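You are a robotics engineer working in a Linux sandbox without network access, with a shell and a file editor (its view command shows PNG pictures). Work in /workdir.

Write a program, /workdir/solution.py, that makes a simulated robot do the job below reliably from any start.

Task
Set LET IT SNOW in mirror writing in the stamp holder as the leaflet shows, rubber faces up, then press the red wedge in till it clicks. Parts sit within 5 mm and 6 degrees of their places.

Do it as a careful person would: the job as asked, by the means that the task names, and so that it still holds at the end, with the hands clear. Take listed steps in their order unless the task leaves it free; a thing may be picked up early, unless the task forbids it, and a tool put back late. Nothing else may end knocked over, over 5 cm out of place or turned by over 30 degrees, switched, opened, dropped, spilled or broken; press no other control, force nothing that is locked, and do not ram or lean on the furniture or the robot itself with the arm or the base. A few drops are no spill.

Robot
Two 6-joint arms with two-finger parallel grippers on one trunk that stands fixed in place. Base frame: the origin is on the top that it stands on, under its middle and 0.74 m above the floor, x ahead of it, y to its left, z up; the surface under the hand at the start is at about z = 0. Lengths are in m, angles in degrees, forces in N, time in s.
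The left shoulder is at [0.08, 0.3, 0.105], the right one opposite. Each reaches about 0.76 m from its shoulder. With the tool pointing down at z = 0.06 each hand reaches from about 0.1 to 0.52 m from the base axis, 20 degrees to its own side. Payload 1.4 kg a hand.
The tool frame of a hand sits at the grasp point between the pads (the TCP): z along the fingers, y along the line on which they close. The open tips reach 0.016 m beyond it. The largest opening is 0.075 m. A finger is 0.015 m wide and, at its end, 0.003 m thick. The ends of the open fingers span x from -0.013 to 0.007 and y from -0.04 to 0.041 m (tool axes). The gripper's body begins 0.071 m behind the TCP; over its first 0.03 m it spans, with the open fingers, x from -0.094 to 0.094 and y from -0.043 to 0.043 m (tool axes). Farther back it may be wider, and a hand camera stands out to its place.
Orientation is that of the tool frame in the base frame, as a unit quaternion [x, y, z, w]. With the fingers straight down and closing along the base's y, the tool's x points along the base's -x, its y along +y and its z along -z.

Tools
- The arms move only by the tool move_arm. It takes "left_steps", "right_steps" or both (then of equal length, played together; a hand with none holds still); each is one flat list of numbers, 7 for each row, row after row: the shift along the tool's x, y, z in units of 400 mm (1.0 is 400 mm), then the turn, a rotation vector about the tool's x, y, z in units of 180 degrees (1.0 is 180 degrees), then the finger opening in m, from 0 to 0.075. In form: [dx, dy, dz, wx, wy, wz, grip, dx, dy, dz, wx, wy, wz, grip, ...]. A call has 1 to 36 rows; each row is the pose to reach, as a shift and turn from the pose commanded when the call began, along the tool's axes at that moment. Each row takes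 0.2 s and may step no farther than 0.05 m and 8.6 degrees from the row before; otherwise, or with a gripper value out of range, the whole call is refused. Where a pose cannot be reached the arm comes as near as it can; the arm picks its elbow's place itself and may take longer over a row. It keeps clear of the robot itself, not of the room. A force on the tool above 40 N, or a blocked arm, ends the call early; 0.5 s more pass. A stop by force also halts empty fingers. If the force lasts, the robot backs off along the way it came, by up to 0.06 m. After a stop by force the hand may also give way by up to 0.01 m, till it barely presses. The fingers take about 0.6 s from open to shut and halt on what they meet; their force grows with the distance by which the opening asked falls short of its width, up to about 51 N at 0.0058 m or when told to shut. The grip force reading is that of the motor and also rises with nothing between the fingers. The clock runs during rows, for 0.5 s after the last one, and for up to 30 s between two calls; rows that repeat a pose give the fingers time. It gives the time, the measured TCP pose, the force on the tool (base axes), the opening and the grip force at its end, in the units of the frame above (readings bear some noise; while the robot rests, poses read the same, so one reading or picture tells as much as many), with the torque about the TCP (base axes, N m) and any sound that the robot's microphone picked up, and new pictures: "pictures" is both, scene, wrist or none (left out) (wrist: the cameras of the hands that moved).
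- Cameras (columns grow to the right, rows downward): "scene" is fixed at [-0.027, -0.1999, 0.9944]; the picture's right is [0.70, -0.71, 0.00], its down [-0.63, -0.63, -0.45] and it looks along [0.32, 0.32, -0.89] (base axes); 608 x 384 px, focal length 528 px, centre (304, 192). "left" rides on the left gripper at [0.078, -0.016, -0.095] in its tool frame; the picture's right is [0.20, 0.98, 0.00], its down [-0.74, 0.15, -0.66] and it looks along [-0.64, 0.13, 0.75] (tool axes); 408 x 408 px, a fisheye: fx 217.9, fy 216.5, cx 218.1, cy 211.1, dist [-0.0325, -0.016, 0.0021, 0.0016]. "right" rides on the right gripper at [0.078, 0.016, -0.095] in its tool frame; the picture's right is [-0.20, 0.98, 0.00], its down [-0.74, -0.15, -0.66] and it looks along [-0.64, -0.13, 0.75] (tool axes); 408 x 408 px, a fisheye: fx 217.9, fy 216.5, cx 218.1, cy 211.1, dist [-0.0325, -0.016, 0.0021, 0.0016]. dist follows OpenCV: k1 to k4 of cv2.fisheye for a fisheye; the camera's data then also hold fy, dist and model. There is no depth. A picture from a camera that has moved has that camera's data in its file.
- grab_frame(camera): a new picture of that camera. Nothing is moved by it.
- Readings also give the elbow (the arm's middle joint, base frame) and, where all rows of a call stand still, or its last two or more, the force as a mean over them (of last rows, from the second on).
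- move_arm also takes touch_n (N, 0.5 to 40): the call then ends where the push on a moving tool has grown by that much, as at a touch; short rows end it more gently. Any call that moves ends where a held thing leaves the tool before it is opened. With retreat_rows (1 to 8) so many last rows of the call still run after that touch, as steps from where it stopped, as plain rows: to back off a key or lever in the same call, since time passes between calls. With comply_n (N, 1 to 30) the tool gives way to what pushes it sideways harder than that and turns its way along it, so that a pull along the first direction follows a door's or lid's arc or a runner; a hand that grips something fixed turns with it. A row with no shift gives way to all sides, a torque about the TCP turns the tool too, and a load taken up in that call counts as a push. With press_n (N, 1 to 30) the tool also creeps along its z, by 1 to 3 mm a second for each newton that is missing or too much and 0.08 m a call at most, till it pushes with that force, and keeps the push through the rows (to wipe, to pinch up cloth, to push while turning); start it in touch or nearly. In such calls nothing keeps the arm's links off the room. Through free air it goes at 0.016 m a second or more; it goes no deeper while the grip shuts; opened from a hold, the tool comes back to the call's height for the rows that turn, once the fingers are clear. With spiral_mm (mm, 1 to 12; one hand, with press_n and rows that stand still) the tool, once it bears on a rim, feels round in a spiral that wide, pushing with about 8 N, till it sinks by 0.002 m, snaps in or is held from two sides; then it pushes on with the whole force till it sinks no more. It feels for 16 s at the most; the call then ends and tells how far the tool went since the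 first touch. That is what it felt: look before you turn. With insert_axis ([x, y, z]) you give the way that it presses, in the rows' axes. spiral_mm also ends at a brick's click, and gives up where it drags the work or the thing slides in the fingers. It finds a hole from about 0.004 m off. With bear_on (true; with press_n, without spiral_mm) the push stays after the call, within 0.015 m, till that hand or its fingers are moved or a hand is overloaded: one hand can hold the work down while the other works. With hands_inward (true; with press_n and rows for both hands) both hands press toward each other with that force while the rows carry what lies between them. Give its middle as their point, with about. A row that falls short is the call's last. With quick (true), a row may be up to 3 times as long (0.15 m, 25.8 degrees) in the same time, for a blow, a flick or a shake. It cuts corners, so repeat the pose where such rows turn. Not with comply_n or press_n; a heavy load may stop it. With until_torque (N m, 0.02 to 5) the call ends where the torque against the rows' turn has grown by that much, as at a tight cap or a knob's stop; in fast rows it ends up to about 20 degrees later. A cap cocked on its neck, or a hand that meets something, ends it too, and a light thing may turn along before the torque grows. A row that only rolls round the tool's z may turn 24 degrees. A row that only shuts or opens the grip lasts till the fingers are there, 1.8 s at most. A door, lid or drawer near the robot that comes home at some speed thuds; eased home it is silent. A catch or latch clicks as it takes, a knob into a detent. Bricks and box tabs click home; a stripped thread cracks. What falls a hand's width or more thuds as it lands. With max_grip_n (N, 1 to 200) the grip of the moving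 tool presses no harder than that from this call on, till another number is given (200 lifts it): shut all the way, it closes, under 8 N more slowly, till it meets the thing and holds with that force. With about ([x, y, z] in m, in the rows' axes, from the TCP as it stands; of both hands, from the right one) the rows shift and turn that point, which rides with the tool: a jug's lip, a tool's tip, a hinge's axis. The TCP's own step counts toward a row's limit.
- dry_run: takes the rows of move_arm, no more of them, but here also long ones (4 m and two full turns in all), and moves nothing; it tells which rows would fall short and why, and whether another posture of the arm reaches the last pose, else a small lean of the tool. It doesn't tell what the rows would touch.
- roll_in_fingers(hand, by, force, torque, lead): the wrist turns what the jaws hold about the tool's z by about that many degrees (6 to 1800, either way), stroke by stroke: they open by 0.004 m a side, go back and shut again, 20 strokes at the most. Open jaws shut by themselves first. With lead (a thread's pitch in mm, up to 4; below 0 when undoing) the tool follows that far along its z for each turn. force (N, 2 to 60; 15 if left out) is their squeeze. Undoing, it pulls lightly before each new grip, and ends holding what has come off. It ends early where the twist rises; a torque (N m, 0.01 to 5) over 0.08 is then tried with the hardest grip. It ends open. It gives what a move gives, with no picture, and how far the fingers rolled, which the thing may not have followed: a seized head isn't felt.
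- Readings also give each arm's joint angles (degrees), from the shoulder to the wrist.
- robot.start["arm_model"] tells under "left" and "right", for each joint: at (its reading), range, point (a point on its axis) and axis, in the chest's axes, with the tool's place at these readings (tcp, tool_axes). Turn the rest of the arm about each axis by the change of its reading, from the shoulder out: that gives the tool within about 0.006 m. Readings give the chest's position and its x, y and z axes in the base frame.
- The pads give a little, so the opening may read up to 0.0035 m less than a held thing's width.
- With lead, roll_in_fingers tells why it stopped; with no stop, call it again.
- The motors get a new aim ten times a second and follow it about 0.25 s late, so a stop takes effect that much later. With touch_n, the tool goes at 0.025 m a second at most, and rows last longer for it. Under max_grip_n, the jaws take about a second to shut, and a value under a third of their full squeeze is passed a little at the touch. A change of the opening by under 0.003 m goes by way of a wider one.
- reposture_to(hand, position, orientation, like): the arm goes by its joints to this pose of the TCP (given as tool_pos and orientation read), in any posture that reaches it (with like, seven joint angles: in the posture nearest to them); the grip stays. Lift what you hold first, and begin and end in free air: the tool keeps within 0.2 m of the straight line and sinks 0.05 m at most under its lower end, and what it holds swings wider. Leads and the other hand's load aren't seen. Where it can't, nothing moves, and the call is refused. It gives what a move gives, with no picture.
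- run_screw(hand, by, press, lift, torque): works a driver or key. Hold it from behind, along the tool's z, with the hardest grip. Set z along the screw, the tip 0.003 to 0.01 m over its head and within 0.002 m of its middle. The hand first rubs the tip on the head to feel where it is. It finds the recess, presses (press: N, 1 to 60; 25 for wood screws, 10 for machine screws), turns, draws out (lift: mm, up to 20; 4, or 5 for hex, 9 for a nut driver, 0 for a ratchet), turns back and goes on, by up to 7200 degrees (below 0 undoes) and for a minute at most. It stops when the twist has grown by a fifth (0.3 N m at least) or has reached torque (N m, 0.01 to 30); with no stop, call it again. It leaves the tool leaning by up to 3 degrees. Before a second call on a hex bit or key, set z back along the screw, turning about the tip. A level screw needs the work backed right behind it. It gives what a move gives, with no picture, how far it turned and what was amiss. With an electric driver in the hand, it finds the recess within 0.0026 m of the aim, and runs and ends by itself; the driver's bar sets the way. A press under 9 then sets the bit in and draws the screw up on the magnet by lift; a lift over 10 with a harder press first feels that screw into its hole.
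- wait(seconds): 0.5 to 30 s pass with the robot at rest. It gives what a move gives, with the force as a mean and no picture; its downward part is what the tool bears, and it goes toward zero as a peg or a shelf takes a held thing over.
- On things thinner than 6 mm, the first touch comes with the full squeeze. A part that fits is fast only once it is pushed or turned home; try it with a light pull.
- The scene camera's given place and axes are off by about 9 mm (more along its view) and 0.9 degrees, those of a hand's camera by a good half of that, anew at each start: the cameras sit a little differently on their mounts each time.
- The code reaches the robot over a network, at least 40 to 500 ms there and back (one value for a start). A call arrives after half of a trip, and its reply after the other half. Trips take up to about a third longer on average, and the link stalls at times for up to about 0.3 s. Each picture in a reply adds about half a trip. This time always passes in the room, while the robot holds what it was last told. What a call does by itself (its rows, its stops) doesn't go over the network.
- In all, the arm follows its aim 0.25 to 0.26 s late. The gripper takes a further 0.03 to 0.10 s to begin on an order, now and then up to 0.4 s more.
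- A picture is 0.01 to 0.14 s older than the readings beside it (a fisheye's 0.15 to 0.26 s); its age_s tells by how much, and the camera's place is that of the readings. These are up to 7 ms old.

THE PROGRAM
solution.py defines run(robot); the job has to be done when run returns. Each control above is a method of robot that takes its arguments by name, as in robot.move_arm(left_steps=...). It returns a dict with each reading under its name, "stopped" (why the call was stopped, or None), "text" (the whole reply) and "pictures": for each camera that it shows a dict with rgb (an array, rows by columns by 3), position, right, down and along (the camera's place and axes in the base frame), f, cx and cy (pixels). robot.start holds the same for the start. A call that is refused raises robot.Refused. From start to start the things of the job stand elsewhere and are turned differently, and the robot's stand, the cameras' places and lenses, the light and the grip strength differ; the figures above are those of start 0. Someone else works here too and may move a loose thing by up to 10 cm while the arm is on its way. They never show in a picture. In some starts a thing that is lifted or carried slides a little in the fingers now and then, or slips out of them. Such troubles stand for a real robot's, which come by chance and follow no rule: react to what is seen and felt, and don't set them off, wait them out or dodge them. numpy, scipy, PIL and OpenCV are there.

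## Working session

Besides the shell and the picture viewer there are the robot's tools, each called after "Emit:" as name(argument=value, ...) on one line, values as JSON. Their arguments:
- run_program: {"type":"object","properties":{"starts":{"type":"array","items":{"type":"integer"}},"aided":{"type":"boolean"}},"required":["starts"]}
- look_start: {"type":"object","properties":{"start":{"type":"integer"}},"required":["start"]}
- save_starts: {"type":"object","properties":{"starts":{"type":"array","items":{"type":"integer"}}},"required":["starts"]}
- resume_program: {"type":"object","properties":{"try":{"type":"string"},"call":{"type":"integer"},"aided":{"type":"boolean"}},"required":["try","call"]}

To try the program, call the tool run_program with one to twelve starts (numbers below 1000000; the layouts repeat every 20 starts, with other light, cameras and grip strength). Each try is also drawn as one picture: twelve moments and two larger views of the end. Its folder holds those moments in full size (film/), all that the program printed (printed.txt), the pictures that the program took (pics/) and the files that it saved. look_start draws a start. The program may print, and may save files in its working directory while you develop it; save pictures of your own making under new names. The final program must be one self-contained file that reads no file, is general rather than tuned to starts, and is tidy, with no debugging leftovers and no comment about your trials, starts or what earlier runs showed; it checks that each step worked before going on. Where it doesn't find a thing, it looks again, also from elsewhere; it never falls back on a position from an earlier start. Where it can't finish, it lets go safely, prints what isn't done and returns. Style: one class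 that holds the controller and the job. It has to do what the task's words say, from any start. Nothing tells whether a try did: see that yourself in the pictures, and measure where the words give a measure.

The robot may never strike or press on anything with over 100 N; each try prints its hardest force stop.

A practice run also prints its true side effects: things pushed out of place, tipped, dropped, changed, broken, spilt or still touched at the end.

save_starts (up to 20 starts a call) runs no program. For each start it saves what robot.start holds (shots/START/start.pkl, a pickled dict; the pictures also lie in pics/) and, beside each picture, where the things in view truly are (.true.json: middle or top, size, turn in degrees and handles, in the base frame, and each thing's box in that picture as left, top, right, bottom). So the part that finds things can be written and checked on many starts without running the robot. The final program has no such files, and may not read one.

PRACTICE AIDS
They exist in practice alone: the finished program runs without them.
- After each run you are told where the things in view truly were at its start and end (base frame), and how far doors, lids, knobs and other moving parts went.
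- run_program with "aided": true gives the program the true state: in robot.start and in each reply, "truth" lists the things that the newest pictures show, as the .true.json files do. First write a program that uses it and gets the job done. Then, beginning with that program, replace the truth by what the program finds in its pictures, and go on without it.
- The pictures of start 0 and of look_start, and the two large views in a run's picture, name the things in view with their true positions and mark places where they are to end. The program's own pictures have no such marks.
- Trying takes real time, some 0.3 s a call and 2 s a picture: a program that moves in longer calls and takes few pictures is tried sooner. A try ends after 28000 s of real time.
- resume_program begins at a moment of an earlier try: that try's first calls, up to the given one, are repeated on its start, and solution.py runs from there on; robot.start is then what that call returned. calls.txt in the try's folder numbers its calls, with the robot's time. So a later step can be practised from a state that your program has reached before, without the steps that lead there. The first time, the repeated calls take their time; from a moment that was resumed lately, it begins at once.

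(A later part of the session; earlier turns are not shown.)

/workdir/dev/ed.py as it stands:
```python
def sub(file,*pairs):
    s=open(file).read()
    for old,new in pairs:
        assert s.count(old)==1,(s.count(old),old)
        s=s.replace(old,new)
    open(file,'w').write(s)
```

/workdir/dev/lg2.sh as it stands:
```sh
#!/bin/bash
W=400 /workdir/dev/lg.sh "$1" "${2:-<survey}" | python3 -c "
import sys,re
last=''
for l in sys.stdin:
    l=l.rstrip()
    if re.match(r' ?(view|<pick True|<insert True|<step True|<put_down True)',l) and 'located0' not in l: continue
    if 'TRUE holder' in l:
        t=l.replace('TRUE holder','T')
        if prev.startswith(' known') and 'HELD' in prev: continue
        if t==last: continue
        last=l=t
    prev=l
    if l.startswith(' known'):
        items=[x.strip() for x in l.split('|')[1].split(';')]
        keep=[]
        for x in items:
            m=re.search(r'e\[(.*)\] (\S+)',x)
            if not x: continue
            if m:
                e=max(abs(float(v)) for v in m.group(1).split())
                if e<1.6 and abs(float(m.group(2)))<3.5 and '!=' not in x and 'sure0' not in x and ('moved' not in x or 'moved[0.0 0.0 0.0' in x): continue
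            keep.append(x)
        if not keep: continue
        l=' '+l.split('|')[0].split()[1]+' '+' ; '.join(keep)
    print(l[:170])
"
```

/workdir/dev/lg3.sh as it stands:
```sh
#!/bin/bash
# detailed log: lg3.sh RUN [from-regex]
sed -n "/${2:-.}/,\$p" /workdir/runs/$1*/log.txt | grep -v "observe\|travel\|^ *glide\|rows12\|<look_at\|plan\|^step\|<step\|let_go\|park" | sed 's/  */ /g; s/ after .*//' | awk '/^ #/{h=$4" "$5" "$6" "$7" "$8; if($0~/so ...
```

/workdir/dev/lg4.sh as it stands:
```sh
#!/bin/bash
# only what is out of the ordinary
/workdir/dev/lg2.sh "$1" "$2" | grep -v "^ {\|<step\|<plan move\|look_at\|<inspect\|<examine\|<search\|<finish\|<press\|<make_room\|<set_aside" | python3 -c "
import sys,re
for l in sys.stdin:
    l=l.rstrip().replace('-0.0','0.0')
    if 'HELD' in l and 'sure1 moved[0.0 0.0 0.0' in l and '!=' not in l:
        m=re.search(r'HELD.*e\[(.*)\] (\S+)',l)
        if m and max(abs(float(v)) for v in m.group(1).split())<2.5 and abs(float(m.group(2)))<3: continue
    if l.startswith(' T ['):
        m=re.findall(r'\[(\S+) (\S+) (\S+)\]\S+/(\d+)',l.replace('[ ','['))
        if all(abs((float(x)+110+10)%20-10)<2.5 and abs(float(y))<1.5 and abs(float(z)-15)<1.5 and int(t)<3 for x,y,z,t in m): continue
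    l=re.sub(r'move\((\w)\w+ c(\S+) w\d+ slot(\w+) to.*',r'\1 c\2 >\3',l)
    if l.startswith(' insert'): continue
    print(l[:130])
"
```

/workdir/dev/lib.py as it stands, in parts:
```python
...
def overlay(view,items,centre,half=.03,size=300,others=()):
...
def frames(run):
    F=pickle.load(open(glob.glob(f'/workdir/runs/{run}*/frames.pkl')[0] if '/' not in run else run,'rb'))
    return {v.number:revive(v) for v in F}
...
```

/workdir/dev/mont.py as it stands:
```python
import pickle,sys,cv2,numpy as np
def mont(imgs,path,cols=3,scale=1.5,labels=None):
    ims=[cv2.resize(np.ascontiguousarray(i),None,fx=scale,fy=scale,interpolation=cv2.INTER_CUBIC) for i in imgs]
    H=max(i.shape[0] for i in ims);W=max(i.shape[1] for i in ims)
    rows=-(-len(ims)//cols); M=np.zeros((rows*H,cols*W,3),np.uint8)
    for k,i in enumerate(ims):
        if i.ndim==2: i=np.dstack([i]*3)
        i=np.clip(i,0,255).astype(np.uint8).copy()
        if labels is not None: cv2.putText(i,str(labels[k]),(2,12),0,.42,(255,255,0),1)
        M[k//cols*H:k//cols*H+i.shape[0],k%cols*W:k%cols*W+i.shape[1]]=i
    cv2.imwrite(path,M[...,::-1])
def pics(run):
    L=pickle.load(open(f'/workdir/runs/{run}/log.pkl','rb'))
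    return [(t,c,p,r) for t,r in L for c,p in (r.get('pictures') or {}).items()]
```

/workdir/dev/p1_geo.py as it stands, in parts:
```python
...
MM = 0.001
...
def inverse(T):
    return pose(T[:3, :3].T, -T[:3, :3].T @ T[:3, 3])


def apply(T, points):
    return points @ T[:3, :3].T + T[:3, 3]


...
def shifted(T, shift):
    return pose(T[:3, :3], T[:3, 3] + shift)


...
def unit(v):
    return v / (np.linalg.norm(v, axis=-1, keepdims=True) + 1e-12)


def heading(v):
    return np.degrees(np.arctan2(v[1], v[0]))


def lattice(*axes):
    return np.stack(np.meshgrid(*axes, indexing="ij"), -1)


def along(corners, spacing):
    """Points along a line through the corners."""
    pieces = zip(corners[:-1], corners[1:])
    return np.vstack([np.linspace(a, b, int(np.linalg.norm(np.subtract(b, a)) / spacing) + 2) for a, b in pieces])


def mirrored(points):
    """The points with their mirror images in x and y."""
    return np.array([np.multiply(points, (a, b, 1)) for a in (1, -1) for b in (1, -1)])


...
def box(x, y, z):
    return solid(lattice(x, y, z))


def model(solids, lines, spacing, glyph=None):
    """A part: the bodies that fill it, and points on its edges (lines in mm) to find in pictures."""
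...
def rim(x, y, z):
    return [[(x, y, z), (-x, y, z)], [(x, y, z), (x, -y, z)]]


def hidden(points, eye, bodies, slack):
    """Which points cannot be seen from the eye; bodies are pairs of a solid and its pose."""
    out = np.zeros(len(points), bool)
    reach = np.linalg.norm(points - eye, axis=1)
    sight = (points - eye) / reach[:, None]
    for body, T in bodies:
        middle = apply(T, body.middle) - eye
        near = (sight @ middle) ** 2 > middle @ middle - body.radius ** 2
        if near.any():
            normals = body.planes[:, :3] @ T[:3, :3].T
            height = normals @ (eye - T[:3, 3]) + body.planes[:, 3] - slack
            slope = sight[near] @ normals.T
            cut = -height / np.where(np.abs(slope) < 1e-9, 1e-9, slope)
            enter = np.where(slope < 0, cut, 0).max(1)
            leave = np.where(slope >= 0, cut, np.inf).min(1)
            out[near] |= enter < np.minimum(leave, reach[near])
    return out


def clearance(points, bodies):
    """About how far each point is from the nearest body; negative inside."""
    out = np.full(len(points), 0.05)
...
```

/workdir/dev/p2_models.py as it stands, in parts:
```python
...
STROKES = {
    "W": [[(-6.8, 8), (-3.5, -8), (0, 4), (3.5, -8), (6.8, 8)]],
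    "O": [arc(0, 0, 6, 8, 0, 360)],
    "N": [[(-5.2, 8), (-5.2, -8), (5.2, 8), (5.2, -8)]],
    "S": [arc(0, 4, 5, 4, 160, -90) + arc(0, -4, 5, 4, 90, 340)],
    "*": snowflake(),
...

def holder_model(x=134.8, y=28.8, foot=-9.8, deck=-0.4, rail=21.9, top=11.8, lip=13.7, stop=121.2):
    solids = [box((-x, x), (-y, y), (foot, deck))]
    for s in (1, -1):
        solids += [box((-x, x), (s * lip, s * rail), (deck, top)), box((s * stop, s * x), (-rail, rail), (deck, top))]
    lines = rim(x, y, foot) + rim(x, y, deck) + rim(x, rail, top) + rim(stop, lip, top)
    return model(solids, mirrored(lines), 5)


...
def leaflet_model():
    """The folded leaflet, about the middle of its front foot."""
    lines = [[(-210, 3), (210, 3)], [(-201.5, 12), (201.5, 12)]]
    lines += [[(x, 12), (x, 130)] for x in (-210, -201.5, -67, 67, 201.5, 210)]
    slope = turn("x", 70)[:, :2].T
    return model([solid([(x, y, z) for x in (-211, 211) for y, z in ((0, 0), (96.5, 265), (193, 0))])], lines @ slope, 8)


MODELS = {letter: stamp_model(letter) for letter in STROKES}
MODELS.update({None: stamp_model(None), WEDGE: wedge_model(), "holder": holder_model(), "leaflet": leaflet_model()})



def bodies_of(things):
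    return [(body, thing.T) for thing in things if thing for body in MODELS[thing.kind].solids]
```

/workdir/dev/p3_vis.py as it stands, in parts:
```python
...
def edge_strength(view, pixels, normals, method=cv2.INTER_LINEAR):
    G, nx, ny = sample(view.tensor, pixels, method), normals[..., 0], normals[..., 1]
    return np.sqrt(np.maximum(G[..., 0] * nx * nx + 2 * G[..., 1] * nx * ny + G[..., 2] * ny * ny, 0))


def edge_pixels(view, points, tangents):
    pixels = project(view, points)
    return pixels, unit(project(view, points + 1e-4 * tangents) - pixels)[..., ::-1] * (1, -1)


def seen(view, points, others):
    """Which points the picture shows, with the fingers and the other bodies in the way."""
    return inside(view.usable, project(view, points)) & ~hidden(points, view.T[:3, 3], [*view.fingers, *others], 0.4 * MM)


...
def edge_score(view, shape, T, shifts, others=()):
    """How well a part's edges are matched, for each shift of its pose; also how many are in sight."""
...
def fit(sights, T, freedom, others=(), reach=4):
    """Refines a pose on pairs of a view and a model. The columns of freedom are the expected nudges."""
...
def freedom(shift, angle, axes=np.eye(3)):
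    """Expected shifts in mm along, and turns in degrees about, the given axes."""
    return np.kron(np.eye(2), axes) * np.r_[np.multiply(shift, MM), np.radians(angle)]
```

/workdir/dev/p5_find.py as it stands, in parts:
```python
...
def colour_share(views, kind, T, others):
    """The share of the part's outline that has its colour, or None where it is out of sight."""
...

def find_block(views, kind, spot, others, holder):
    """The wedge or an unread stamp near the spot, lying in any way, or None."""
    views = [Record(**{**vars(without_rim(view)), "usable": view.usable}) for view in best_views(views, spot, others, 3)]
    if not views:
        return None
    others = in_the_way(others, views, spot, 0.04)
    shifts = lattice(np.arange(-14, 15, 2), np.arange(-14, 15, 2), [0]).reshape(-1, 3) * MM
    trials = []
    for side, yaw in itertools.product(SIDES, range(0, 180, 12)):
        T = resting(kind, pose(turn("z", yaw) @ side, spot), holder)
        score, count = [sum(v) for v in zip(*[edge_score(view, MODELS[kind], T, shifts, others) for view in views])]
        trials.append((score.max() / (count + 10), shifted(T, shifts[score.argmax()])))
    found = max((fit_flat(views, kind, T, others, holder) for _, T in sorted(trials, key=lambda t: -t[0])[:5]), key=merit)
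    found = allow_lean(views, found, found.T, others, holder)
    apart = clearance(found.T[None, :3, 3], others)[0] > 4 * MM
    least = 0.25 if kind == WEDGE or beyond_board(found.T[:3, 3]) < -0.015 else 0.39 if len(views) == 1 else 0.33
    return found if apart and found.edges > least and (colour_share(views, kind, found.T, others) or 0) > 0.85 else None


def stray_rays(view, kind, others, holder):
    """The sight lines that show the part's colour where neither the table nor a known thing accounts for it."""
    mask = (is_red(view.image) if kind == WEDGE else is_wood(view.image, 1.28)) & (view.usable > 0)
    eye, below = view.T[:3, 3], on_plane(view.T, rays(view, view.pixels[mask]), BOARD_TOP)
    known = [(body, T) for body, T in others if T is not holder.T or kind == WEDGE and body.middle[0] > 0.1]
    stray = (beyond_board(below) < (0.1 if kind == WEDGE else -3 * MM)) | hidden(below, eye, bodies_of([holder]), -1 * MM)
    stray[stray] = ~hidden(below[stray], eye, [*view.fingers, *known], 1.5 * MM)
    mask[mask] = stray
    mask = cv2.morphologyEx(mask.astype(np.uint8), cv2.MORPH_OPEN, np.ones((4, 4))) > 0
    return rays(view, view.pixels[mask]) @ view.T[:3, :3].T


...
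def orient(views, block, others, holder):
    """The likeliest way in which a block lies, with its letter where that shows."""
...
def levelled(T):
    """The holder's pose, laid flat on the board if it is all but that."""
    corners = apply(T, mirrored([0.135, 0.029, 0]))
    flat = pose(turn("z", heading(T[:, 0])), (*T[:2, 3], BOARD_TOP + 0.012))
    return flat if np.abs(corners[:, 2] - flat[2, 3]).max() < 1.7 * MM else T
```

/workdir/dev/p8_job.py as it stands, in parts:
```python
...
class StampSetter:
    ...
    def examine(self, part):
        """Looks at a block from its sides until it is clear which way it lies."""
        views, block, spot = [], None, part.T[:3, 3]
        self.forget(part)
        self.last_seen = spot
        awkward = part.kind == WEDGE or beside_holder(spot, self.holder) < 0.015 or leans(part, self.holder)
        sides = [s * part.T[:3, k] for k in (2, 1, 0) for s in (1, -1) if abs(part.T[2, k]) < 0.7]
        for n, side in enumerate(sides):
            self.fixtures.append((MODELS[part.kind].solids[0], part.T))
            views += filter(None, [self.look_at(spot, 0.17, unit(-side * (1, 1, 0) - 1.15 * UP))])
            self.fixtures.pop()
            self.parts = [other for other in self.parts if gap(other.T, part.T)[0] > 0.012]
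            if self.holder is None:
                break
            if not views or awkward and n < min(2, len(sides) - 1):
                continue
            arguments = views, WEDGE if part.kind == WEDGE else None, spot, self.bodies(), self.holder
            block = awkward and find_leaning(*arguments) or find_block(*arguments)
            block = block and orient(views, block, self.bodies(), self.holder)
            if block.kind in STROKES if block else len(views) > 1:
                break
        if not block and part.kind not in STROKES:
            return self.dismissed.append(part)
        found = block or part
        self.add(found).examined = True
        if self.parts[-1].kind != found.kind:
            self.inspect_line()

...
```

```bash
cd /workdir/dev; cat > h7.py <<'E'
from lib import *
F=frames('035_start201')
spot=np.array([.0914,-.1785,.010]); ims=[]
print([(k,(T[:3,3]*1e3).round(1),heading(T[:,0]),t) for k,T,t in F[49].truth if k=='E'])
for ns in ([49,50],[124],[129,130,131]):
  V=[F[n] for n in ns]
  things=[Record(kind=k,T=T) for k,T in V[0].parts if np.linalg.norm(T[:3,3]-spot)>.02]; holder=[t for t in things if t.kind=='holder'][0]; others=bodies_of(things)
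  for k in range(1,len(V)+1):
    views=V[:k]; b=find_block(views,None,spot+(0,.003,0),others,holder)
    if b is None: print(ns[:k],None); o=None
    else:
        o=orient(views,b,others,holder); print(ns[:k],(b.T[:3,3]*1e3).round(1),b.T[2,:3],round(b.edges,2),'->',o.kind,(o.T[:3,3]*1e3).round(1),o.T[:3,2],round(o.score,2))
    ims.append(overlay(V[k-1],[(MODELS[None],o.T)] if o else [],spot,.04,260))
cv2.imwrite('/workdir/v/a.png',np.hstack(ims)[...,::-1])
E
python3 h7.py
```

```text
[('E', array([  90.9, -178.6,   10. ]), np.float64(127.00000000000001), 90)]
[49] None
[49, 50] None
[124] [  97.9 -176.8   12. ] [-0.  1.  0.] 0.47 -> I [  95.8 -178.    10. ] [ 0.92  0.38 -0.  ] 1.01
[129] None
[129, 130] [  91.4 -176.     9.9] [-1. -0.  0.] 0.39 -> None [  91.8 -177.1    9.9] [ 0.35 -0.94  0.  ] 0.71
[129, 130, 131] [  91.2 -175.5    9.9] [-1.  0. -0.] 0.49 -> I [  91.7 -176.7    9.9] [ 0.36 -0.93  0.  ] 1.36
```

View /workdir/v/a.png

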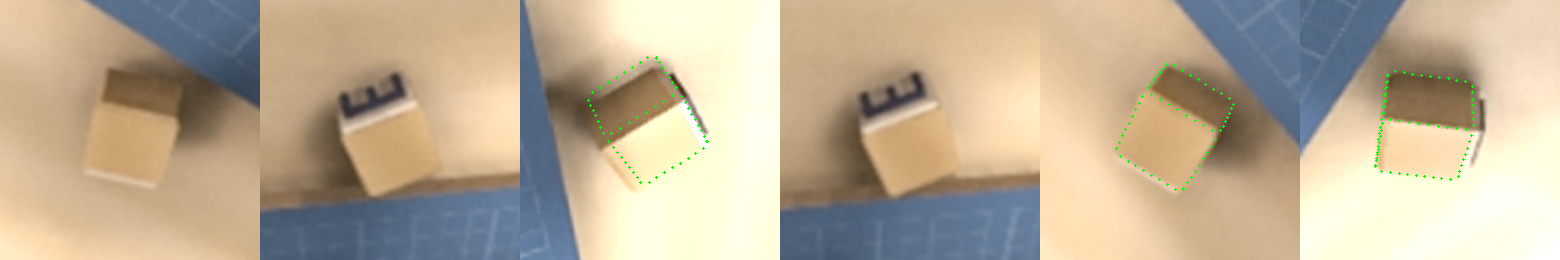

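```bash
cd /workdir/dev; cat > h8.py <<'E'
from lib import *
import re
src=open('p5_find.py').read(); i=src.index('def find_block'); j=src.index('def stray_rays')
exec(src[i:j].replace("    return found if apart","    print('    ',len(views),(found.T[:3,3]*1e3).round(1),found.T[2,:3],round(found.edges,2),found.count,apart,colour_share(views,kind,found.T,others))\n    return found if apart"))
F=frames('035_start201')
import subprocess
log=open(glob.glob('../runs/035_start201/log.txt')[0]).read()
for m in re.finditer(r'\n examine None@\[(.*?)\].*?<examine',log,re.S):
    spot=np.array(list(map(float,m.group(1).split())))*MM; ns=[int(x) for x in re.findall(r'view(\d+) call',m.group(0).split('inspect_line')[0])]
    V=[F[n] for n in ns]; print(spot*1e3,ns)
    things=[Record(kind=k,T=T) for k,T in V[0].parts if np.linalg.norm(T[:3,3]-spot)>.012]; holder=[t for t in things if t.kind=='holder'][0]; others=bodies_of(things)
    for k in range(1,len(V)+1): find_block(V[:k],None,spot,others,holder)
E
python3 h8.py
```

```text
[  91.4 -175.5   10. ] [49, 50]
     1 [  91.2 -172.4   12. ] [-0.  1. -0.] 0.38 56 True 1.0
     2 [  91.5 -177.    10. ] [-1. -0. -0.] 0.27 122 True 0.9444444444444444
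[ 24.3 132.3  21. ] [56, 57]
     1 [ 14.  140.2  19. ] [-1.  0.  0.] 0.14 72 True 0.4444444444444444
     2 [ 11.6 143.7  21. ] [0. 1. 0.] 0.14 131 True 0.5
[-186.3  174.    10. ] [68, 69]
     1 [-184.3  163.7   12. ] [0. 1. 0.] 0.29 72 True 1.0
     2 [-177.5  187.9   15. ] [ 0. -0.  1.] 0.24 144 True 1.0
[ 94.6 -58.2  36. ] [76, 77, 78]
     1 [ 79.6 -46.   19. ] [-1. -0. -0.] 0.39 33 False None
     2 [104.3 -59.1  36.1] [-0.  0.  1.] 0.21 120 True 0.0
     3 [103.8 -60.2  35.9] [-0. -0.  1.] 0.22 181 True 0.0
[-312.1 -271.9   17.9] [97, 98, 99]
     1 [-315.1 -279.7   15. ] [-0. -0.  1.] 0.19 72 True 1.0
     2 [-299.  -278.9   10. ] [-1. -0. -0.] 0.26 144 True 1.0
     3 [-308.7 -276.3   15. ] [-0. -0.  1.] 0.17 203 True 1.0
[-127.2 -234.7   12.6] [120, 121, 122]
     1 [-132.2 -221.2   15. ] [ 0. -0.  1.] 0.05 57 True 1.0
     2 [-140.9 -249.1   10. ] [-1.  0. -0.] 0.04 130 True 1.0
     3 [-140.8 -249.7   10. ] [-1.  0.  0.] 0.04 216 True 1.0
[  91.7 -175.5   10. ] [124]
     1 [  97.9 -176.9   12. ] [-0.  1.  0.] 0.46 59 True 1.0
[  93.9 -177.6   12. ] [129, 130, 131]
     1 [  91.6 -176.4   10. ] [-1. -0. -0.] 0.32 57 True 0.8888888888888888
     2 [  91.9 -175.7    9.9] [-1. -0. -0.] 0.33 144 True 0.9444444444444444
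     3 [  91.2 -175.5    9.9] [-1.  0. -0.] 0.49 187 True 0.9629629629629629
[ 158.7 -120.5   19. ] [138]
     1 [ 158.6 -119.9   19. ] [-1.  0. -0.] 0.69 56 True 0.8888888888888888
```

```bash
cd /workdir/dev; cat > h9.py <<'E'
from lib import *
F=frames('035_start201')
ims=[]
for n in (126,127):
    v=F[n]; H=[T for k,T in v.parts if k=='holder'][0]
    ims.append(overlay(v,[(MODELS['holder'],H)],apply(H,np.array([.11,0,0])),.05,600))
cv2.imwrite('/workdir/v/a.png',np.hstack(ims)[...,::-1])
E
python3 h9.py; for r in ../runs/03[35]*; do echo -n "$r "; grep -o "holder e\[[^]]*\]" $r/log.txt | sed 's/holder e\[ *//' | awk '{x=$1<0?-$1:$1; if(x>m)m=x; if(x>2.3)n++} END{print m,n+0,NR}'; done
```

```text
../runs/033_start106 2.1 0 91
../runs/033_start107 2.3 0 58
../runs/033_start108 1.7 0 65
../runs/033_start110 1.9 0 57
../runs/033_start112 0.6 0 55
../runs/033_start116 1.4 0 54
../runs/035_start201 3.9 4 94
../runs/035_start211 1.1 0 102
../runs/035_start213 1.1 0 46
../runs/035_start215 0.9 0 61
../runs/035_start218 0.9 0 51
../runs/035_start219 2.2 0 57
```

View /workdir/v/a.png

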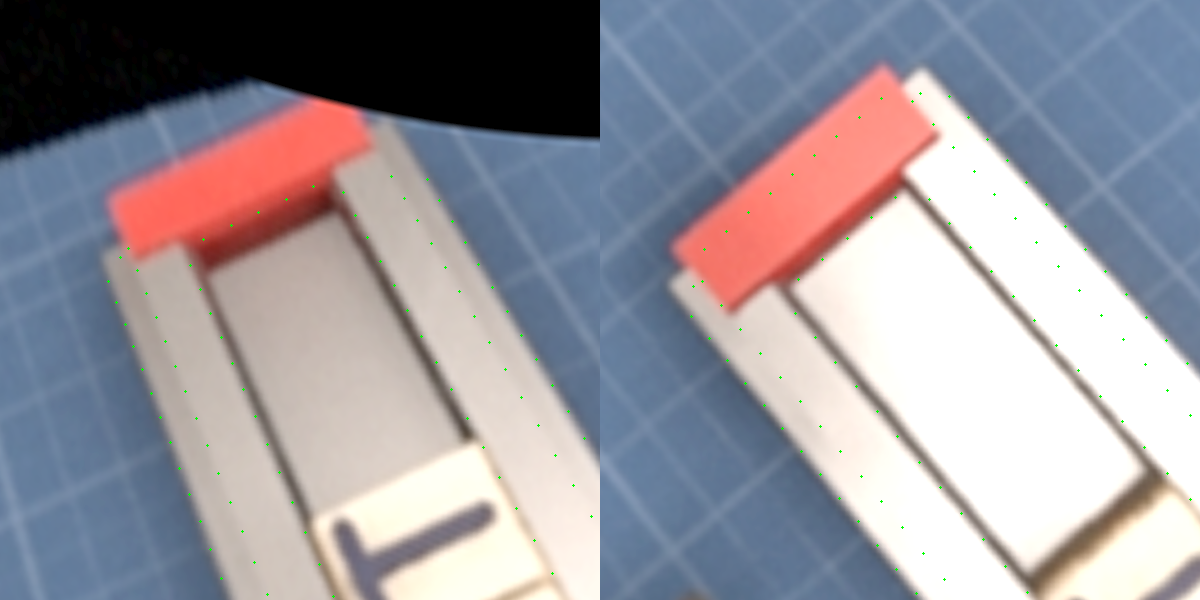

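```bash
cd /workdir/dev; cat > h10.py <<'E'
from lib import *
S=[]
for run in ('033_start110','033_start112','035_start215','035_start201','035_start213','035_start218'):
    for n,v in frames(run).items():
        t=[t for t in v.truth if t[0]=='holder']
        if t and t[0][2]==0 and v.located and n%2==0 and hasattr(v,'parts'):
            v.others=bodies_of([Record(kind=k,T=T) for k,T in v.parts if k!='holder']); v.rgb=v.image=None; S.append((v,t[0][1]))
print(len(S))
def score(s,line):
    P=along(line,2)[1:-1]*MM*(s,1,1); tan=unit(P[-1]-P[0]); tot=[]
    for v,H in V[s]:
        Q=apply(H,P); px,nm=edge_pixels(v,Q,H[:3,:3]@tan); k=v.ok
        tot.append(np.tanh(edge_strength(v,px,nm)/.12).mean())
    return np.mean(tot)
V={}
for s in (1,-1):
    V[s]=[]
    for v,H in S:
        c=apply(H,lattice((s*.118,s*.137),(-.024,.024),(.012,.018)).reshape(-1,3))
        if np.linalg.norm(c.mean(0)-v.T[:3,3])<.24 and seen(v,c,v.others).all(): v.ok=1; V[s].append((v,H))
    print('end',s,len(V[s]))
    for name,mk,rng in (('outer',lambda a,z:[(a,-20,z),(a,20,z)],np.arange(132,138,.5)),('inner',lambda a,z:[(a,-20,z),(a,20,z)],np.arange(117,124,.5)),('side',lambda a,z:[(121,a,z),(134,a,z)],np.arange(19,26,.5)),('side-',lambda a,z:[(121,-a,z),(134,-a,z)],np.arange(19,26,.5))):
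        r=sorted([(round(score(s,mk(a,z)),2),a,z) for a in rng for z in np.arange(9,21,1.)],reverse=True); print(name,[tuple(map(float,x)) for x in r[:4]])
E
python3 h10.py
```

```text
252
end 1 57
outer [(0.96, 135.5, 13.0), (0.96, 135.5, 12.0), (0.96, 135.0, 13.0), (0.96, 135.0, 12.0)]
inner [(0.88, 120.5, 12.0), (0.87, 121.0, 12.0), (0.87, 120.5, 11.0), (0.87, 120.0, 11.0)]
side [(0.92, 22.0, 13.0), (0.92, 22.0, 12.0), (0.91, 22.5, 12.0), (0.91, 22.5, 11.0)]
side- [(0.92, 22.0, 12.0), (0.92, 22.0, 11.0), (0.91, 22.5, 12.0), (0.91, 22.5, 11.0)]
end -1 57
outer [(0.99, 135.5, 12.0), (0.99, 135.0, 12.0), (0.98, 135.5, 13.0), (0.98, 135.0, 11.0)]
inner [(0.85, 121.5, 12.0), (0.85, 121.5, 11.0), (0.84, 122.0, 12.0), (0.83, 122.0, 13.0)]
side [(0.87, 25.5, 9.0), (0.84, 25.5, 10.0), (0.82, 25.0, 10.0), (0.81, 25.5, 11.0)]
side- [(0.56, 25.5, 20.0), (0.55, 25.5, 19.0), (0.54, 25.5, 18.0), (0.53, 25.5, 17.0)]
```

```bash
cd /workdir/dev; cat >> h10.py <<'E'
print()
sel=[(v,H) for v,H in V[1] if not any(k and k!='holder' and abs(apply(inverse(H),T[:3,3])[1])<.05 and apply(inverse(H),T[:3,3])[0]>.04 for k,T in v.parts)]
V[1]=sel; print(len(sel))
for sgn in (1,-1):
  M=np.array([[score(1,[(75,sgn*a,z),(115,sgn*a,z)]) for a in np.arange(11,31,1.)] for z in np.arange(14,-13,-2.)])
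  print('   ',*[f'{a:3.0f}' for a in np.arange(11,31,1.)])
  for z,row in zip(np.arange(14,-13,-2.),M): print(f'{z:3.0f}',*[f'{x*100:3.0f}' for x in row])
M=np.array([[score(1,[(a,-10,z),(a,10,z)]) for a in np.arange(116,139,1.)] for z in np.arange(14,-13,-2.)])
print('   ',*[f'{a:3.0f}' for a in np.arange(116,139,1.)])
for z,row in zip(np.arange(14,-13,-2.),M): print(f'{z:3.0f}',*[f'{x*100:3.0f}' for x in row])
E
sed -i 's/^    for name,mk,rng in (/    for name,mk,rng in () and (/' h10.py; python3 h10.py
```

```text
252
end 1 57
end -1 57

4
     11  12  13  14  15  16  17  18  19  20  21  22  23  24  25  26  27  28  29  30
 14  38  46  66  59  53  39  18  15  14  32  65  85  76  62  56  59  45  24  22  47
 12  43  61  64  66  66  26  11  12  16  31  79  88  88  73  61  57  30  21  20  50
 10  47  66  55  64  52  36  23  19  24  49  68  82  87  82  76  46  17  15  37  56
  8  50  46  64  63  44  43  41  28  36  65  66  67  71  77  73  45  21  20  55  60
  6  67  52  65  54  41  43  45  48  59  65  60  54  51  66  69  48  44  41  59  58
  4  67  76  51  40  43  40  43  58  77  60  54  48  56  58  51  48  48  74  63  54
  2  74  75  52  29  36  37  37  63  77  78  64  59  62  55  29  35  51  79  80  68
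  0  71  63  45  35  16  28  50  75  84  87  79  68  60  39  21  21  59  84  86  85
 -2  46  35  33  32  29  32  70  86  84  85  83  79  56  27  25  29  63  74  86  82
 -4  23  14  32  40  47  59  72  84  84  71  79  80  64  33  28  49  64  64  69  66
 -6  20  20  26  44  57  80  79  68  75  79  80  82  60  50  34  61  62  58  55  40
 -8  24  25  24  35  64  82  84  75  67  85  86  71  53  51  57  63  57  58  53  31
-10  24  23  23  31  64  87  91  89  78  78  81  58  42  42  71  77  65  62  42  25
-12  19  17  27  47  70  84  94  87  91  73  61  42  39  44  81  85  82  64  33  19
     11  12  13  14  15  16  17  18  19  20  21  22  23  24  25  26  27  28  29  30
 14  71  81  87  88  63  33  26  32  62  77  93 100  88  66  53  41  16  13  12  29
 12  65  87  88  96  84  49  30  20  29  62  98 100  96  91  70  40  31  28  32  39
 10  59  76  94  94  78  74  51  35  29  43  72  95  97  99  89  52  35  34  48  49
  8  52  62  83  83  75  76  74  53  39  51  54  75  96  93  82  70  54  40  54  54
  6  73  52  58  60  71  74  76  75  67  61  52  50  75  96  80  75  69  61  60  54
  4  92  89  48  43  52  66  71  76  94  76  59  52  53  64  74  77  78  92  78  58
  2  96  91  69  43  52  61  66  76  91  91  70  61  51  35  45  73  81  98  96  77
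  0  93  81  73  66  42  53  67  94  94  88  84  68  54  28  28  43  82  97  97  88
 -2  71  70  72  72  63  43  62  87  96  93  95  87  53  29  23  26  57  88  95  82
 -4  47  53  63  66  69  61  60  74  86  93  95  93  71  48  35  25  40  55  81  78
 -6  44  42  54  59  61  71  75  61  69  85  92  86  70  67  50  53  48  43  41  59
 -8  42  42  42  58  61  78  81  67  55  70  82  75  68  70  67  67  61  49  35  34
-10  38  39  40  44  66  83  83  79  63  54  61  58  65  69  75  85  69  59  36  25
-12  47  45  41  38  61  81  83  79  81  62  43  40  54  62  80  88  84  61  46  25
    116 117 118 119 120 121 122 123 124 125 126 127 128 129 130 131 132 133 134 135 136 137 138
 14  46  47  55  72  83  86  73  50  33  26  21  14   8   6   8  19  32  57  89  97  87  68  43
 12  35  45  62  82  92  92  84  45  24  15   8   4   4   4   6  14  35  77  99 100  97  71  55
 10  37  41  66  91  92  82  67  41  23   8   4   4   5  11  20  28  46  68  91  98  87  76  67
  8  53  54  67  82  81  61  48  31  27  22  11  10  18  25  29  42  53  61  77  75  75  72  66
  6  61  67  70  61  50  46  45  29  26  32  37  34  28  29  40  51  52  57  60  50  58  71  70
  4  59  58  61  54  38  35  43  35  37  44  49  49  44  43  52  51  49  39  41  54  62  64  58
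  2  35  43  49  55  54  40  45  45  48  49  47  50  59  69  57  44  33  25  48  63  65  60  45
  0  27  18  42  60  65  65  58  43  43  48  50  56  71  68  58  44  27  35  54  66  61  53  40
 -2  19  19  34  60  73  71  71  50  37  41  53  66  59  56  60  50  48  46  53  61  53  47  35
 -4  21  26  42  52  61  69  70  57  45  38  50  53  58  61  51  56  62  61  53  52  47  42  32
 -6  24  27  42  50  49  51  63  53  47  54  46  50  59  54  55  59  62  59  55  54  43  34  29
 -8  23  25  38  46  46  41  43  46  56  62  64  56  46  47  56  60  55  49  48  57  47  32  27
-10  21  22  36  43  42  36  38  49  60  67  68  59  44  44  49  51  48  41  39  46  49  45  34
-12  20  20  33  38  37  40  58  56  50  61  62  52  53  49  41  38  35  34  30  35  48  49  46
```

```bash
cd /workdir/dev; cat > h11.py <<'E'
from lib import *
def holder2(x=134.9, y=28.8, foot=-9.8, deck=-0.4, rail=21.9, top=11.8, lip=13.7, stop=120.6):
    solids = [box((-x, x), (-y, y), (foot, deck))]
    for s in (1, -1):
        solids += [box((-x, x), (s * lip, s * rail), (deck, top)), box((s * stop, s * x), (-rail, rail), (deck, top))]
    lines = rim(x, y, foot) + rim(x, y, deck) + rim(x, rail, top) + rim(stop, lip, top) + rim(stop, lip-2, deck)[1:]
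    return model(solids, mirrored(lines), 5)
M2=holder2(); M1=MODELS['holder']
res={}
for run in ('035_start201','033_start106','035_start219','033_start107','033_start110'):
    F=frames(run); out=[]
    for shape,search in ((M1,0),(M2,0),(M2,1)):
        old=None; E=[]
        for n,v in F.items():
            t=[t for t in v.truth if t[0]=='holder']; H=[T for k,T in getattr(v,'parts',[]) if k=='holder']
            if not H: continue
            if old is None: old=H[0]
            others=bodies_of([Record(kind=k,T=T) for k,T in v.parts if k!='holder'])
            local = apply(inverse(old), v.T[:3, 3])
            if np.hypot(max(abs(local[0]) - 0.1, 0), local[1]) > 0.14: continue
            st=old
            if search:
                d=np.arange(-6,6.1); shifts=np.outer(d*MM,old[:3,0]); st=shifted(old,shifts[(edge_score(v,shape,old,shifts,others)[0]-np.abs(d)).argmax()])
            f=fit([(v,shape)], st, freedom((2, 3, 0.02), (0.02, 0.01, 1), old[:3, :3]), others)
            if f.count<90: continue
            old=levelled(f.T)
            if t: E.append(apply(inverse(t[0][1]),old[:3,3])[:2]*1e3)
        E=np.array(E); out.append(f'{E[:,0].mean():.1f}+-{E[:,0].std():.1f} max{np.abs(E[:,0]).max():.1f} y{np.abs(E[:,1]).max():.1f}')
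    print(run,*out,sep=' | '); del F
E
python3 h11.py
```

```text
035_start201 | -0.2+-0.8 max3.9 y1.2 | -0.1+-0.3 max1.0 y1.2 | -0.0+-0.6 max3.5 y1.2
033_start106 | -0.5+-0.6 max2.0 y1.2 | -0.4+-0.4 max1.5 y1.1 | -0.4+-0.5 max2.2 y1.2
035_start219 | 1.7+-1.5 max5.4 y6.3 | 2.5+-3.2 max8.9 y6.3 | 3.1+-3.9 max11.5 y6.9
033_start107 | 1.2+-2.0 max5.9 y1.6 | 1.1+-1.8 max5.1 y1.6 | 0.8+-2.1 max5.1 y1.7
033_start110 | 0.1+-0.6 max1.9 y0.3 | 0.0+-0.6 max2.0 y0.3 | 0.2+-1.0 max4.4 y0.3
```

```bash
cd /workdir/dev; python3 - <<'E'
from ed import sub
sub('p2_models.py',
('def holder_model(x=134.8, y=28.8, foot=-9.8, deck=-0.4, rail=21.9, top=11.8, lip=13.7, stop=121.2):','def holder_model(x=134.9, y=28.8, foot=-9.8, deck=-0.4, rail=21.9, top=11.8, lip=13.7, stop=120.6):'),
('+ rim(stop, lip, top)\n','+ rim(stop, lip, top) + rim(stop, lip - 2, deck)[1:]\n'),
('''"leaflet": leaflet_model()})


''','''"leaflet": leaflet_model()})

'''))
sub('p1_geo.py',('    return out\n\n\n\ndef relief','    return out\n\n\ndef relief'))
sub('p8_job.py',
('''            if block.kind in STROKES if block else len(views) > 1:
''','''            if block and block.kind in STROKES:
'''))
E
for r in 211 219; do echo "=== $r"; ./lg4.sh 035_start$r | grep -v "^ [A-Zw*?]* [A-Z*]* e\[" | cut -c1-118 | sed 's/<function.*//'; done
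```

```text
=== 211
<survey None 23.8s
 pick W@[110.6 115. 24. ]/-93/up1.00 l c1.56 >0
 pick O@[-184.1 18. 24. ]/53/up1.00 l c1.54 >1
 pick N@[245.9 92.5 24. ]/18/up1.00 r c1.21 >2
 *HATTSLIE*wWO HELD sure1 moved[1.4 -0.4 1.7 0.0 0.5 0.0] N e[-1.7 0.7 -2.4] -0.4 tilt2
 *HATTSLIE*wWO HELD sure1 moved[0.0 0.0 0.0 0.0 0.0 0.0] N e[-1.5 0.4 -2.9] -0.3 tilt1
 pick S@[293.9 -23.7 24. ]/92/up1.00 r c1.21 >3
 pick *@[ 47.7 -122.8 24. ]/170/up1.00 r c1.08 >4
 pick T@[ -12.6 -141.8 24. ]/17/up1.00 l c2.49 >None
 put_down left [60. 40. 24.] 0.006
 pick T@[58.3 42.4 24. ]/151/up1.00 r c1.15 >5
 pick I@[ 310.1 -166.7 15. ]/46/up1.00 r c1.34 >6
 pick *@[-242. -44.9 24. ]/14/up1.00 l c1.46 >7
 pick T@[-8.1 82.4 24. ]/58/up1.00 l c2.62 >None
 put_down left [-60. 80. 24.] 0.006
 pick T@[-59.9 81.9 24. ]/-30/up1.00 l c1.37 >8
 HALEwWONS*TI* HELD sure1 moved[0.0 0.0 0.0 0.0 0.0 0.0] T e[-2.9 0. -3.3] 0.5 tilt17
 pick E@[108.9 66.1 24. ]/-86/up1.00 l c1.42 >9
 <insert False 3.8s
 set_aside left
 put_down left [-120. -100. 24.] 0.006
 inspect_line
 search [-119.1 -99.4 24. ] 
 examine None@[-22. -51.6 36. ]/176/up0.00
 pick None@[-23.5 -52.1 33. ]/-7/up0.01 l c4.27 >None
 HALwWONS*TIE*? None!=T e[ 0.5 -1.9 2.1] -64.4 tilt90
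 <pick False 1.6s
 examine None@[-23.5 -52.9 33.1]/-7/up0.02
 HALwWONS*TIE*? None notruth
 pick None@[-23. -51.5 30.8]/-173/up0.00 l c4.04 >None
 HALwWONS*TIE*? None!=T e[ 1.9 -0.5 0. ] 22.2 tilt90
 put_down left [-60. 40. 19.] 0.0035
 HALwWONS*TIE* HELD sure1 moved[0.0 0.0 0.0 0.0 0.0 0.0] None!=T e[ 1.7 0.6 -0.6] 45.5 tilt91
 HALwWONS*TIE*? None!=T e[ 0.9 -0.4 0. ] -29.6 tilt90
 search [-58.5 42.1 19. ] 
 HALwWONS*TIE*? None!=T e[ 2. -0.7 0. ] 34.9 tilt90
 HALwWONS*TIE*? None!=T e[ 1.9 -0.3 0. ] 65.1 tilt90
 examine None@[-58.1 41.7 19. ]/123/up0.00
 pick T@[-61.6 41.8 19. ]/-2/up0.00 l c3.76 >None
 <pick False 2.2s
 search [-61.6 41.8 19. ] 
 examine None@[-56.8 42.5 19. ]/81/up0.00
 pick None@[-58.5 41.7 19. ]/120/up0.00 l c2.38 >None
 HALwWONS*TIE*? None!=T e[-0. -0.5 0. ] 75.6 tilt90
 put_down left [-20.5 80. 24. ] 0.006
 HALwWONS*TIE* HELD sure1 moved[0.0 0.0 0.0 0.0 0.0 0.0] None!=T e[ 0.3 -0.6 -1.3] 1.0 tilt11
 search [-20.3 81.8 24. ] 
 pick T@[-22.5 82.5 24. ]/-2/up1.00 l c2.15 >8
 pick E@[-117.2 -98.8 24. ]/-60/up1.00 l c1.37 >9
 pick L@[233.9 -83.6 24. ]/117/up1.00 r c1.47 >10
 inspect_line
 examine wedge@[249.9 46.9 25. ]/95/up1.00
 pick wedge@[250.1 47.1 24.9]/95/up1.00 r c1.62 >11
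 HAWONS*TI*TEL HELD sure1 moved[-0.8 -0.3 0.9 0.0 -15.3 0.0] wedge e[-1.6 0.1 -0.1] -0.2 tilt1
 <insert False 1.1s
 set_aside right
 put_down right [60. 40. 25.] 0.006
 search [61.2 40.1 25. ] 
 examine wedge@[84.8 48.7 21. ]/121/up0.00
 pick wedge@[83.5 52.7 17. ]/164/up0.00 r c3.87 >None
 HAWONS*TI*TELw wedge e[-1.3 -0.4 0. ] -32.8 tilt90
 put_down right [-19.5 79.7 25. ] 0.006
 examine wedge@[-18.4 79.2 25. ]/-31/up1.00
 pick wedge@[-17.7 78.6 25. ]/149/up1.00 l c1.28 >11
 lock wedge@[-66.7 -49.1 37. ]/178/up1.00
 press wedge@[-66.7 -49.1 37. ]/178/up1.00
 <lock None 0.5s
finish
 inspect_line
=== 219
<survey None 26.5s
 pick W@[236.8 35.3 24. ]/-77/up1.00 r c2.72 >None
 put_down right [200. 0. 24.] 0.006
 pick W@[197.8 1.4 24. ]/-151/up1.00 r c1.21 >0
 <insert False 0.6s
 search [197.8 1.4 24. ] 
 *NHOAETLT*Sw?I I notruth
 inspect_line
 set_aside right
 put_down right [ 260. -100. 24.] 0.006
 pick W@[259.5 -97.7 24. ]/89/up1.00 r c1.29 >0
 pick O@[-265.1 110.2 24. ]/8/up1.00 l c1.53 >1
 pick N@[-201.3 134.4 24. ]/89/up1.00 l c1.51 >2
 pick S@[ 84.8 -45.8 24. ]/93/up1.00 r c1.19 >3
 <pick False 2.1s
 pick S@[74.2 5.2 24. ]/95/up1.00 r c1.21 >3
 pick *@[-261. -44.9 24. ]/14/up1.00 l c1.41 >4
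 pick T@[ 3.7 92.8 24. ]/117/up1.00 r c1.66 >5
 HAELT*w?WOINS*T holder e[1.9 0.4 0. ] -0.4 tilt0
 pick I@[-159.1 97.1 24. ]/52/up1.00 l c1.41 >6
 HAELT*w?WONS*TI holder e[1.7 0.6 0. ] -0.3 tilt0
 pick *@[176.8 65.1 24. ]/82/up1.00 l c1.73 >7
 HAELTw?WONS*TI HELD sure1 moved[0.0 0.0 0.0 0.0 0.0 0.0] * e[-1.3 -0.4 -2.7] 0.1 tilt0
 pick T@[293.3 136.9 24. ]/-103/up1.00 r c3.32 >None
 put_down right [100. -20. 24.] 0.006
 search [ 99.6 -19. 24. ] 
 pick T@[ 99.9 -18.1 24. ]/-60/up1.00 l c1.36 >8
 pick E@[-106.3 79.9 24. ]/-170/up1.00 l c1.31 >9
 pick L@[304.1 40.3 24. ]/144/up1.00 r c3.06 >None
 put_down right [120. -80. 24.] 0.006
 HAwWONS*TI*TEL wedge e[-0.4 -0.1 0. ] 3.5 tilt0
 pick L@[121.6 -78.8 24.1]/120/up1.00 l c1.33 >10
 inspect_line
 examine wedge@[158.9 -38.3 25. ]/68/up1.00
 pick wedge@[158.9 -38. 25. ]/67/up1.00 l c1.53 >11
 lock wedge@[-205.4 -121.5 37. ]/-167/up1.00
 press wedge@[-205.4 -121.5 37. ]/-167/up1.00
 HAWONS*TI*TELw wedge e[-0.9 -0.6 -1. ] 4.7 tilt0
 <lock None 0.5s
finish
 inspect_line
```

```bash
cd /workdir/dev; ./lg3.sh 035_start211 "^ pick T@.-59.9" | sed -n '12,44p' | cut -c1-130;  ./lg3.sh 035_start211 "^ pick wedge@.250" | grep -v "^   g" | sed -n '5,16p' | cut -c1-130
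```

```text
 TRUE holder [ 45. -56. 21.] 176.0 I[10. -0.3 15. ]-0/0 *[30.1 0.1 15. ]-0/0
   g 0.5 1.7 -1.7 0.3 rows13 F[-2. 0. -1.] w22.9
   g -0.4 1.4 0.8 0.3 rows4 F[0. 1. 0.] w22.9
   g 2.6 2.5 -1.8 -0.1 rows4 F[0. 1. 0.] w22.9
   g 0.3 -0.9 -0.3 0.3 rows4 F[-0. -0. 0.] w22.9
   g 2.4 3.0 -1.1 -0.2 rows4 F[-0. -0. 0.] w22.9
   g 0.8 1.0 0.8 0.2 rows4 F[0. 0. 0.] w22.9
   g 2.5 1.7 -2.2 -0.2 rows4 F[0. 0. 0.] w22.9
   g 0.3 0.2 5.0 0.1 rows4 F[ 0. 0. 16.]
   g 1.9 1.8 -2.4 -0.2 rows4 F[ 0. 0. 16.]
   g -1.0 -0.6 3.3 0.4 rows4 F[ 0. 1. 15.]
   g 2.4 3.2 -3.0 -0.2 rows4 F[ 0. 1. 15.]
   g -0.6 0.1 2.4 0.3 rows4 F[ 0. 2. 14.]
 view49 call#250 located1 surprise -0.4 0.4 1.8 0.3 -0.1 -0.0
 known HALEwWONS*TI* | HELD sure1 moved[-0.0 0.0 0.0 0.0 0.0 -0.0] T e[-2.9 0. -3.3] 0.5 tilt17
 TRUE holder [ 45. -56. 21.] 176.0 I[10. -0.3 15. ]-0/0 *[32.1 0.2 15. ]-0/0
   g -5.0 -0.5 -0.3 1.5 rows6 F[0. 2. 2.] w22.9
   g -9.4 -0.1 -2.9 2.3 rows3 F[-0. 6. -0.] w22.9
   g -8.4 0.1 -3.0 2.9 rows2 F[-1. 6. 1.] w22.9
   g -7.9 -0.1 -2.5 3.5 rows2 F[0. 7. 0.] w22.9
   g -7.2 -0.2 -2.5 4.1 rows2 F[-1. 6. -1.] w22.9
   g -5.8 -0.8 -0.4 4.8 rows2 F[2. 6. 3.] w22.9
 view50 call#259 located1 surprise -1.8 -2.2 -1.0 -0.6 0.5 0.1
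 known HALEwWONS*TI*T | holder e[-0.2 0. 0. ] 0.2 tilt0
 TRUE holder [ 45. -56. 21.] 176.0 *[34.1 0.4 15. ]1/0 T[75.2 0.2 10. ]-119/90
 <insert True 1.6s 
 pick E@[108.9 66.1 24. ]/-86/up1.00 move(left c1.42 w24 slot9 to[-25. -51.])
 view51 call#261 located1 surprise 0.3 -1.7 0.3 -0.2 -0.1 0.8
 known HALEwWONS*TI*T | 
 TRUE holder [ 45. -56. 21.] 176.0 *[34.1 0.4 15. ]1/0 T[75.2 0.2 10. ]-119/90
   g 2.2 2.1 -0.8 -0.1 rows3 F[-2. 3. -2.] w36.0
   g -0.9 -0.7 -4.1 0.6 rows3 F[ 3. -2. 1.]
   g 3.8 3.5 2.6 -0.3 rows3 F[ 3. -2. 1.]
 <pick True 0.3s 
 insert right 11
 view129 call#554 located1 surprise 1.0 -3.1 0.4 -0.3 -0.7 1.1
 known HAWONS*TI*TEL | HELD sure1 moved[0.0 0.0 -0.0 0.0 0.0 -0.0] wedge e[-0.3 -0.3 0.5] -0.1 tilt1
 TRUE holder [ 45. -56. 21.] 176.0 E[70.1 0.9 15. ]-0/0 L[90.2 0.3 15. ]-0/0
 view130 call#559 located1 surprise -0.7 1.0 -1.1 0.1 0.1 -0.1
 known HAWONS*TI*TEL | HELD sure1 moved[-0.8 -0.3 0.9 -0.0 -15.3 -0.0] wedge e[-1.6 0.1 -0.1] -0.2 tilt1
 TRUE holder [ 45. -56. 21.] 176.0 L[89.2 0.2 15. ]-0/0 wedge[110.4 -1.3 32. ]-0/1
 <insert False 1.1s 
 set_aside right
 view131 call#561 located1 surprise 0.9 0.2 0.7 -0.0 0.0 -0.1
 known HAWONS*TI*TEL | HELD sure1 moved[-0.0 0.0 -0.0 0.0 -0.0 -0.0] wedge e[-1.3 0.5 -0.9] 0.0 tilt1
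```

```bash
cd /workdir/dev; ./lg3.sh 035_start211 "^ pick T@.-59.9" | sed -n '1,12p' | cut -c1-130; cat > h12.py <<'E'
from lib import *
F=frames('035_start211')
ims=[]
for n in (48,49,129,130):
    v=F[n]; k,T=v.parts[-1]; v.fingers=v.fingers[:4]
    ims.append(overlay(v,[(MODELS[k],T)],T[:3,3],.035,400))
cv2.imwrite('/workdir/v/a.png',np.hstack(ims)[...,::-1])
E
python3 h12.py
```

```text
 pick T@[-59.9 81.9 24. ]/-30/up1.00 move(left c1.37 w24 slot8 to[ -5. -52.])
 view47 call#230 located1 surprise -0.8 2.9 -0.9 0.4 0.3 1.2
 known HALEwWONS*TI*T | holder e[-0.5 0.3 0. ] 0.5 tilt0
 TRUE holder [ 45. -56. 21.] 176.0 I[10. -0.3 15. ]-0/0 *[30.1 0.1 15. ]-0/0
   g -0.1 1.4 -2.3 0.1 rows3 F[ 2. -0. -0.]
   g 0.1 -0.3 -0.5 0.3 rows4 F[ 2. -1. 0.]
   g 1.1 1.9 2.0 0.1 rows5 F[-1. -0. 1.] w36.0
 <pick True 0.4s 
 insert left 8
 view48 call#237 located1 surprise -0.0 -0.5 0.0 0.1 -0.2 -0.7
 known HALEwWONS*TI* | HELD sure1 moved[0.0 0.0 -0.0 0.0 -0.0 -0.0] T e[-0.2 -0.3 0.2] 0.3 tilt1
 TRUE holder [ 45. -56. 21.] 176.0 I[10. -0.3 15. ]-0/0 *[30.1 0.1 15. ]-0/0
```

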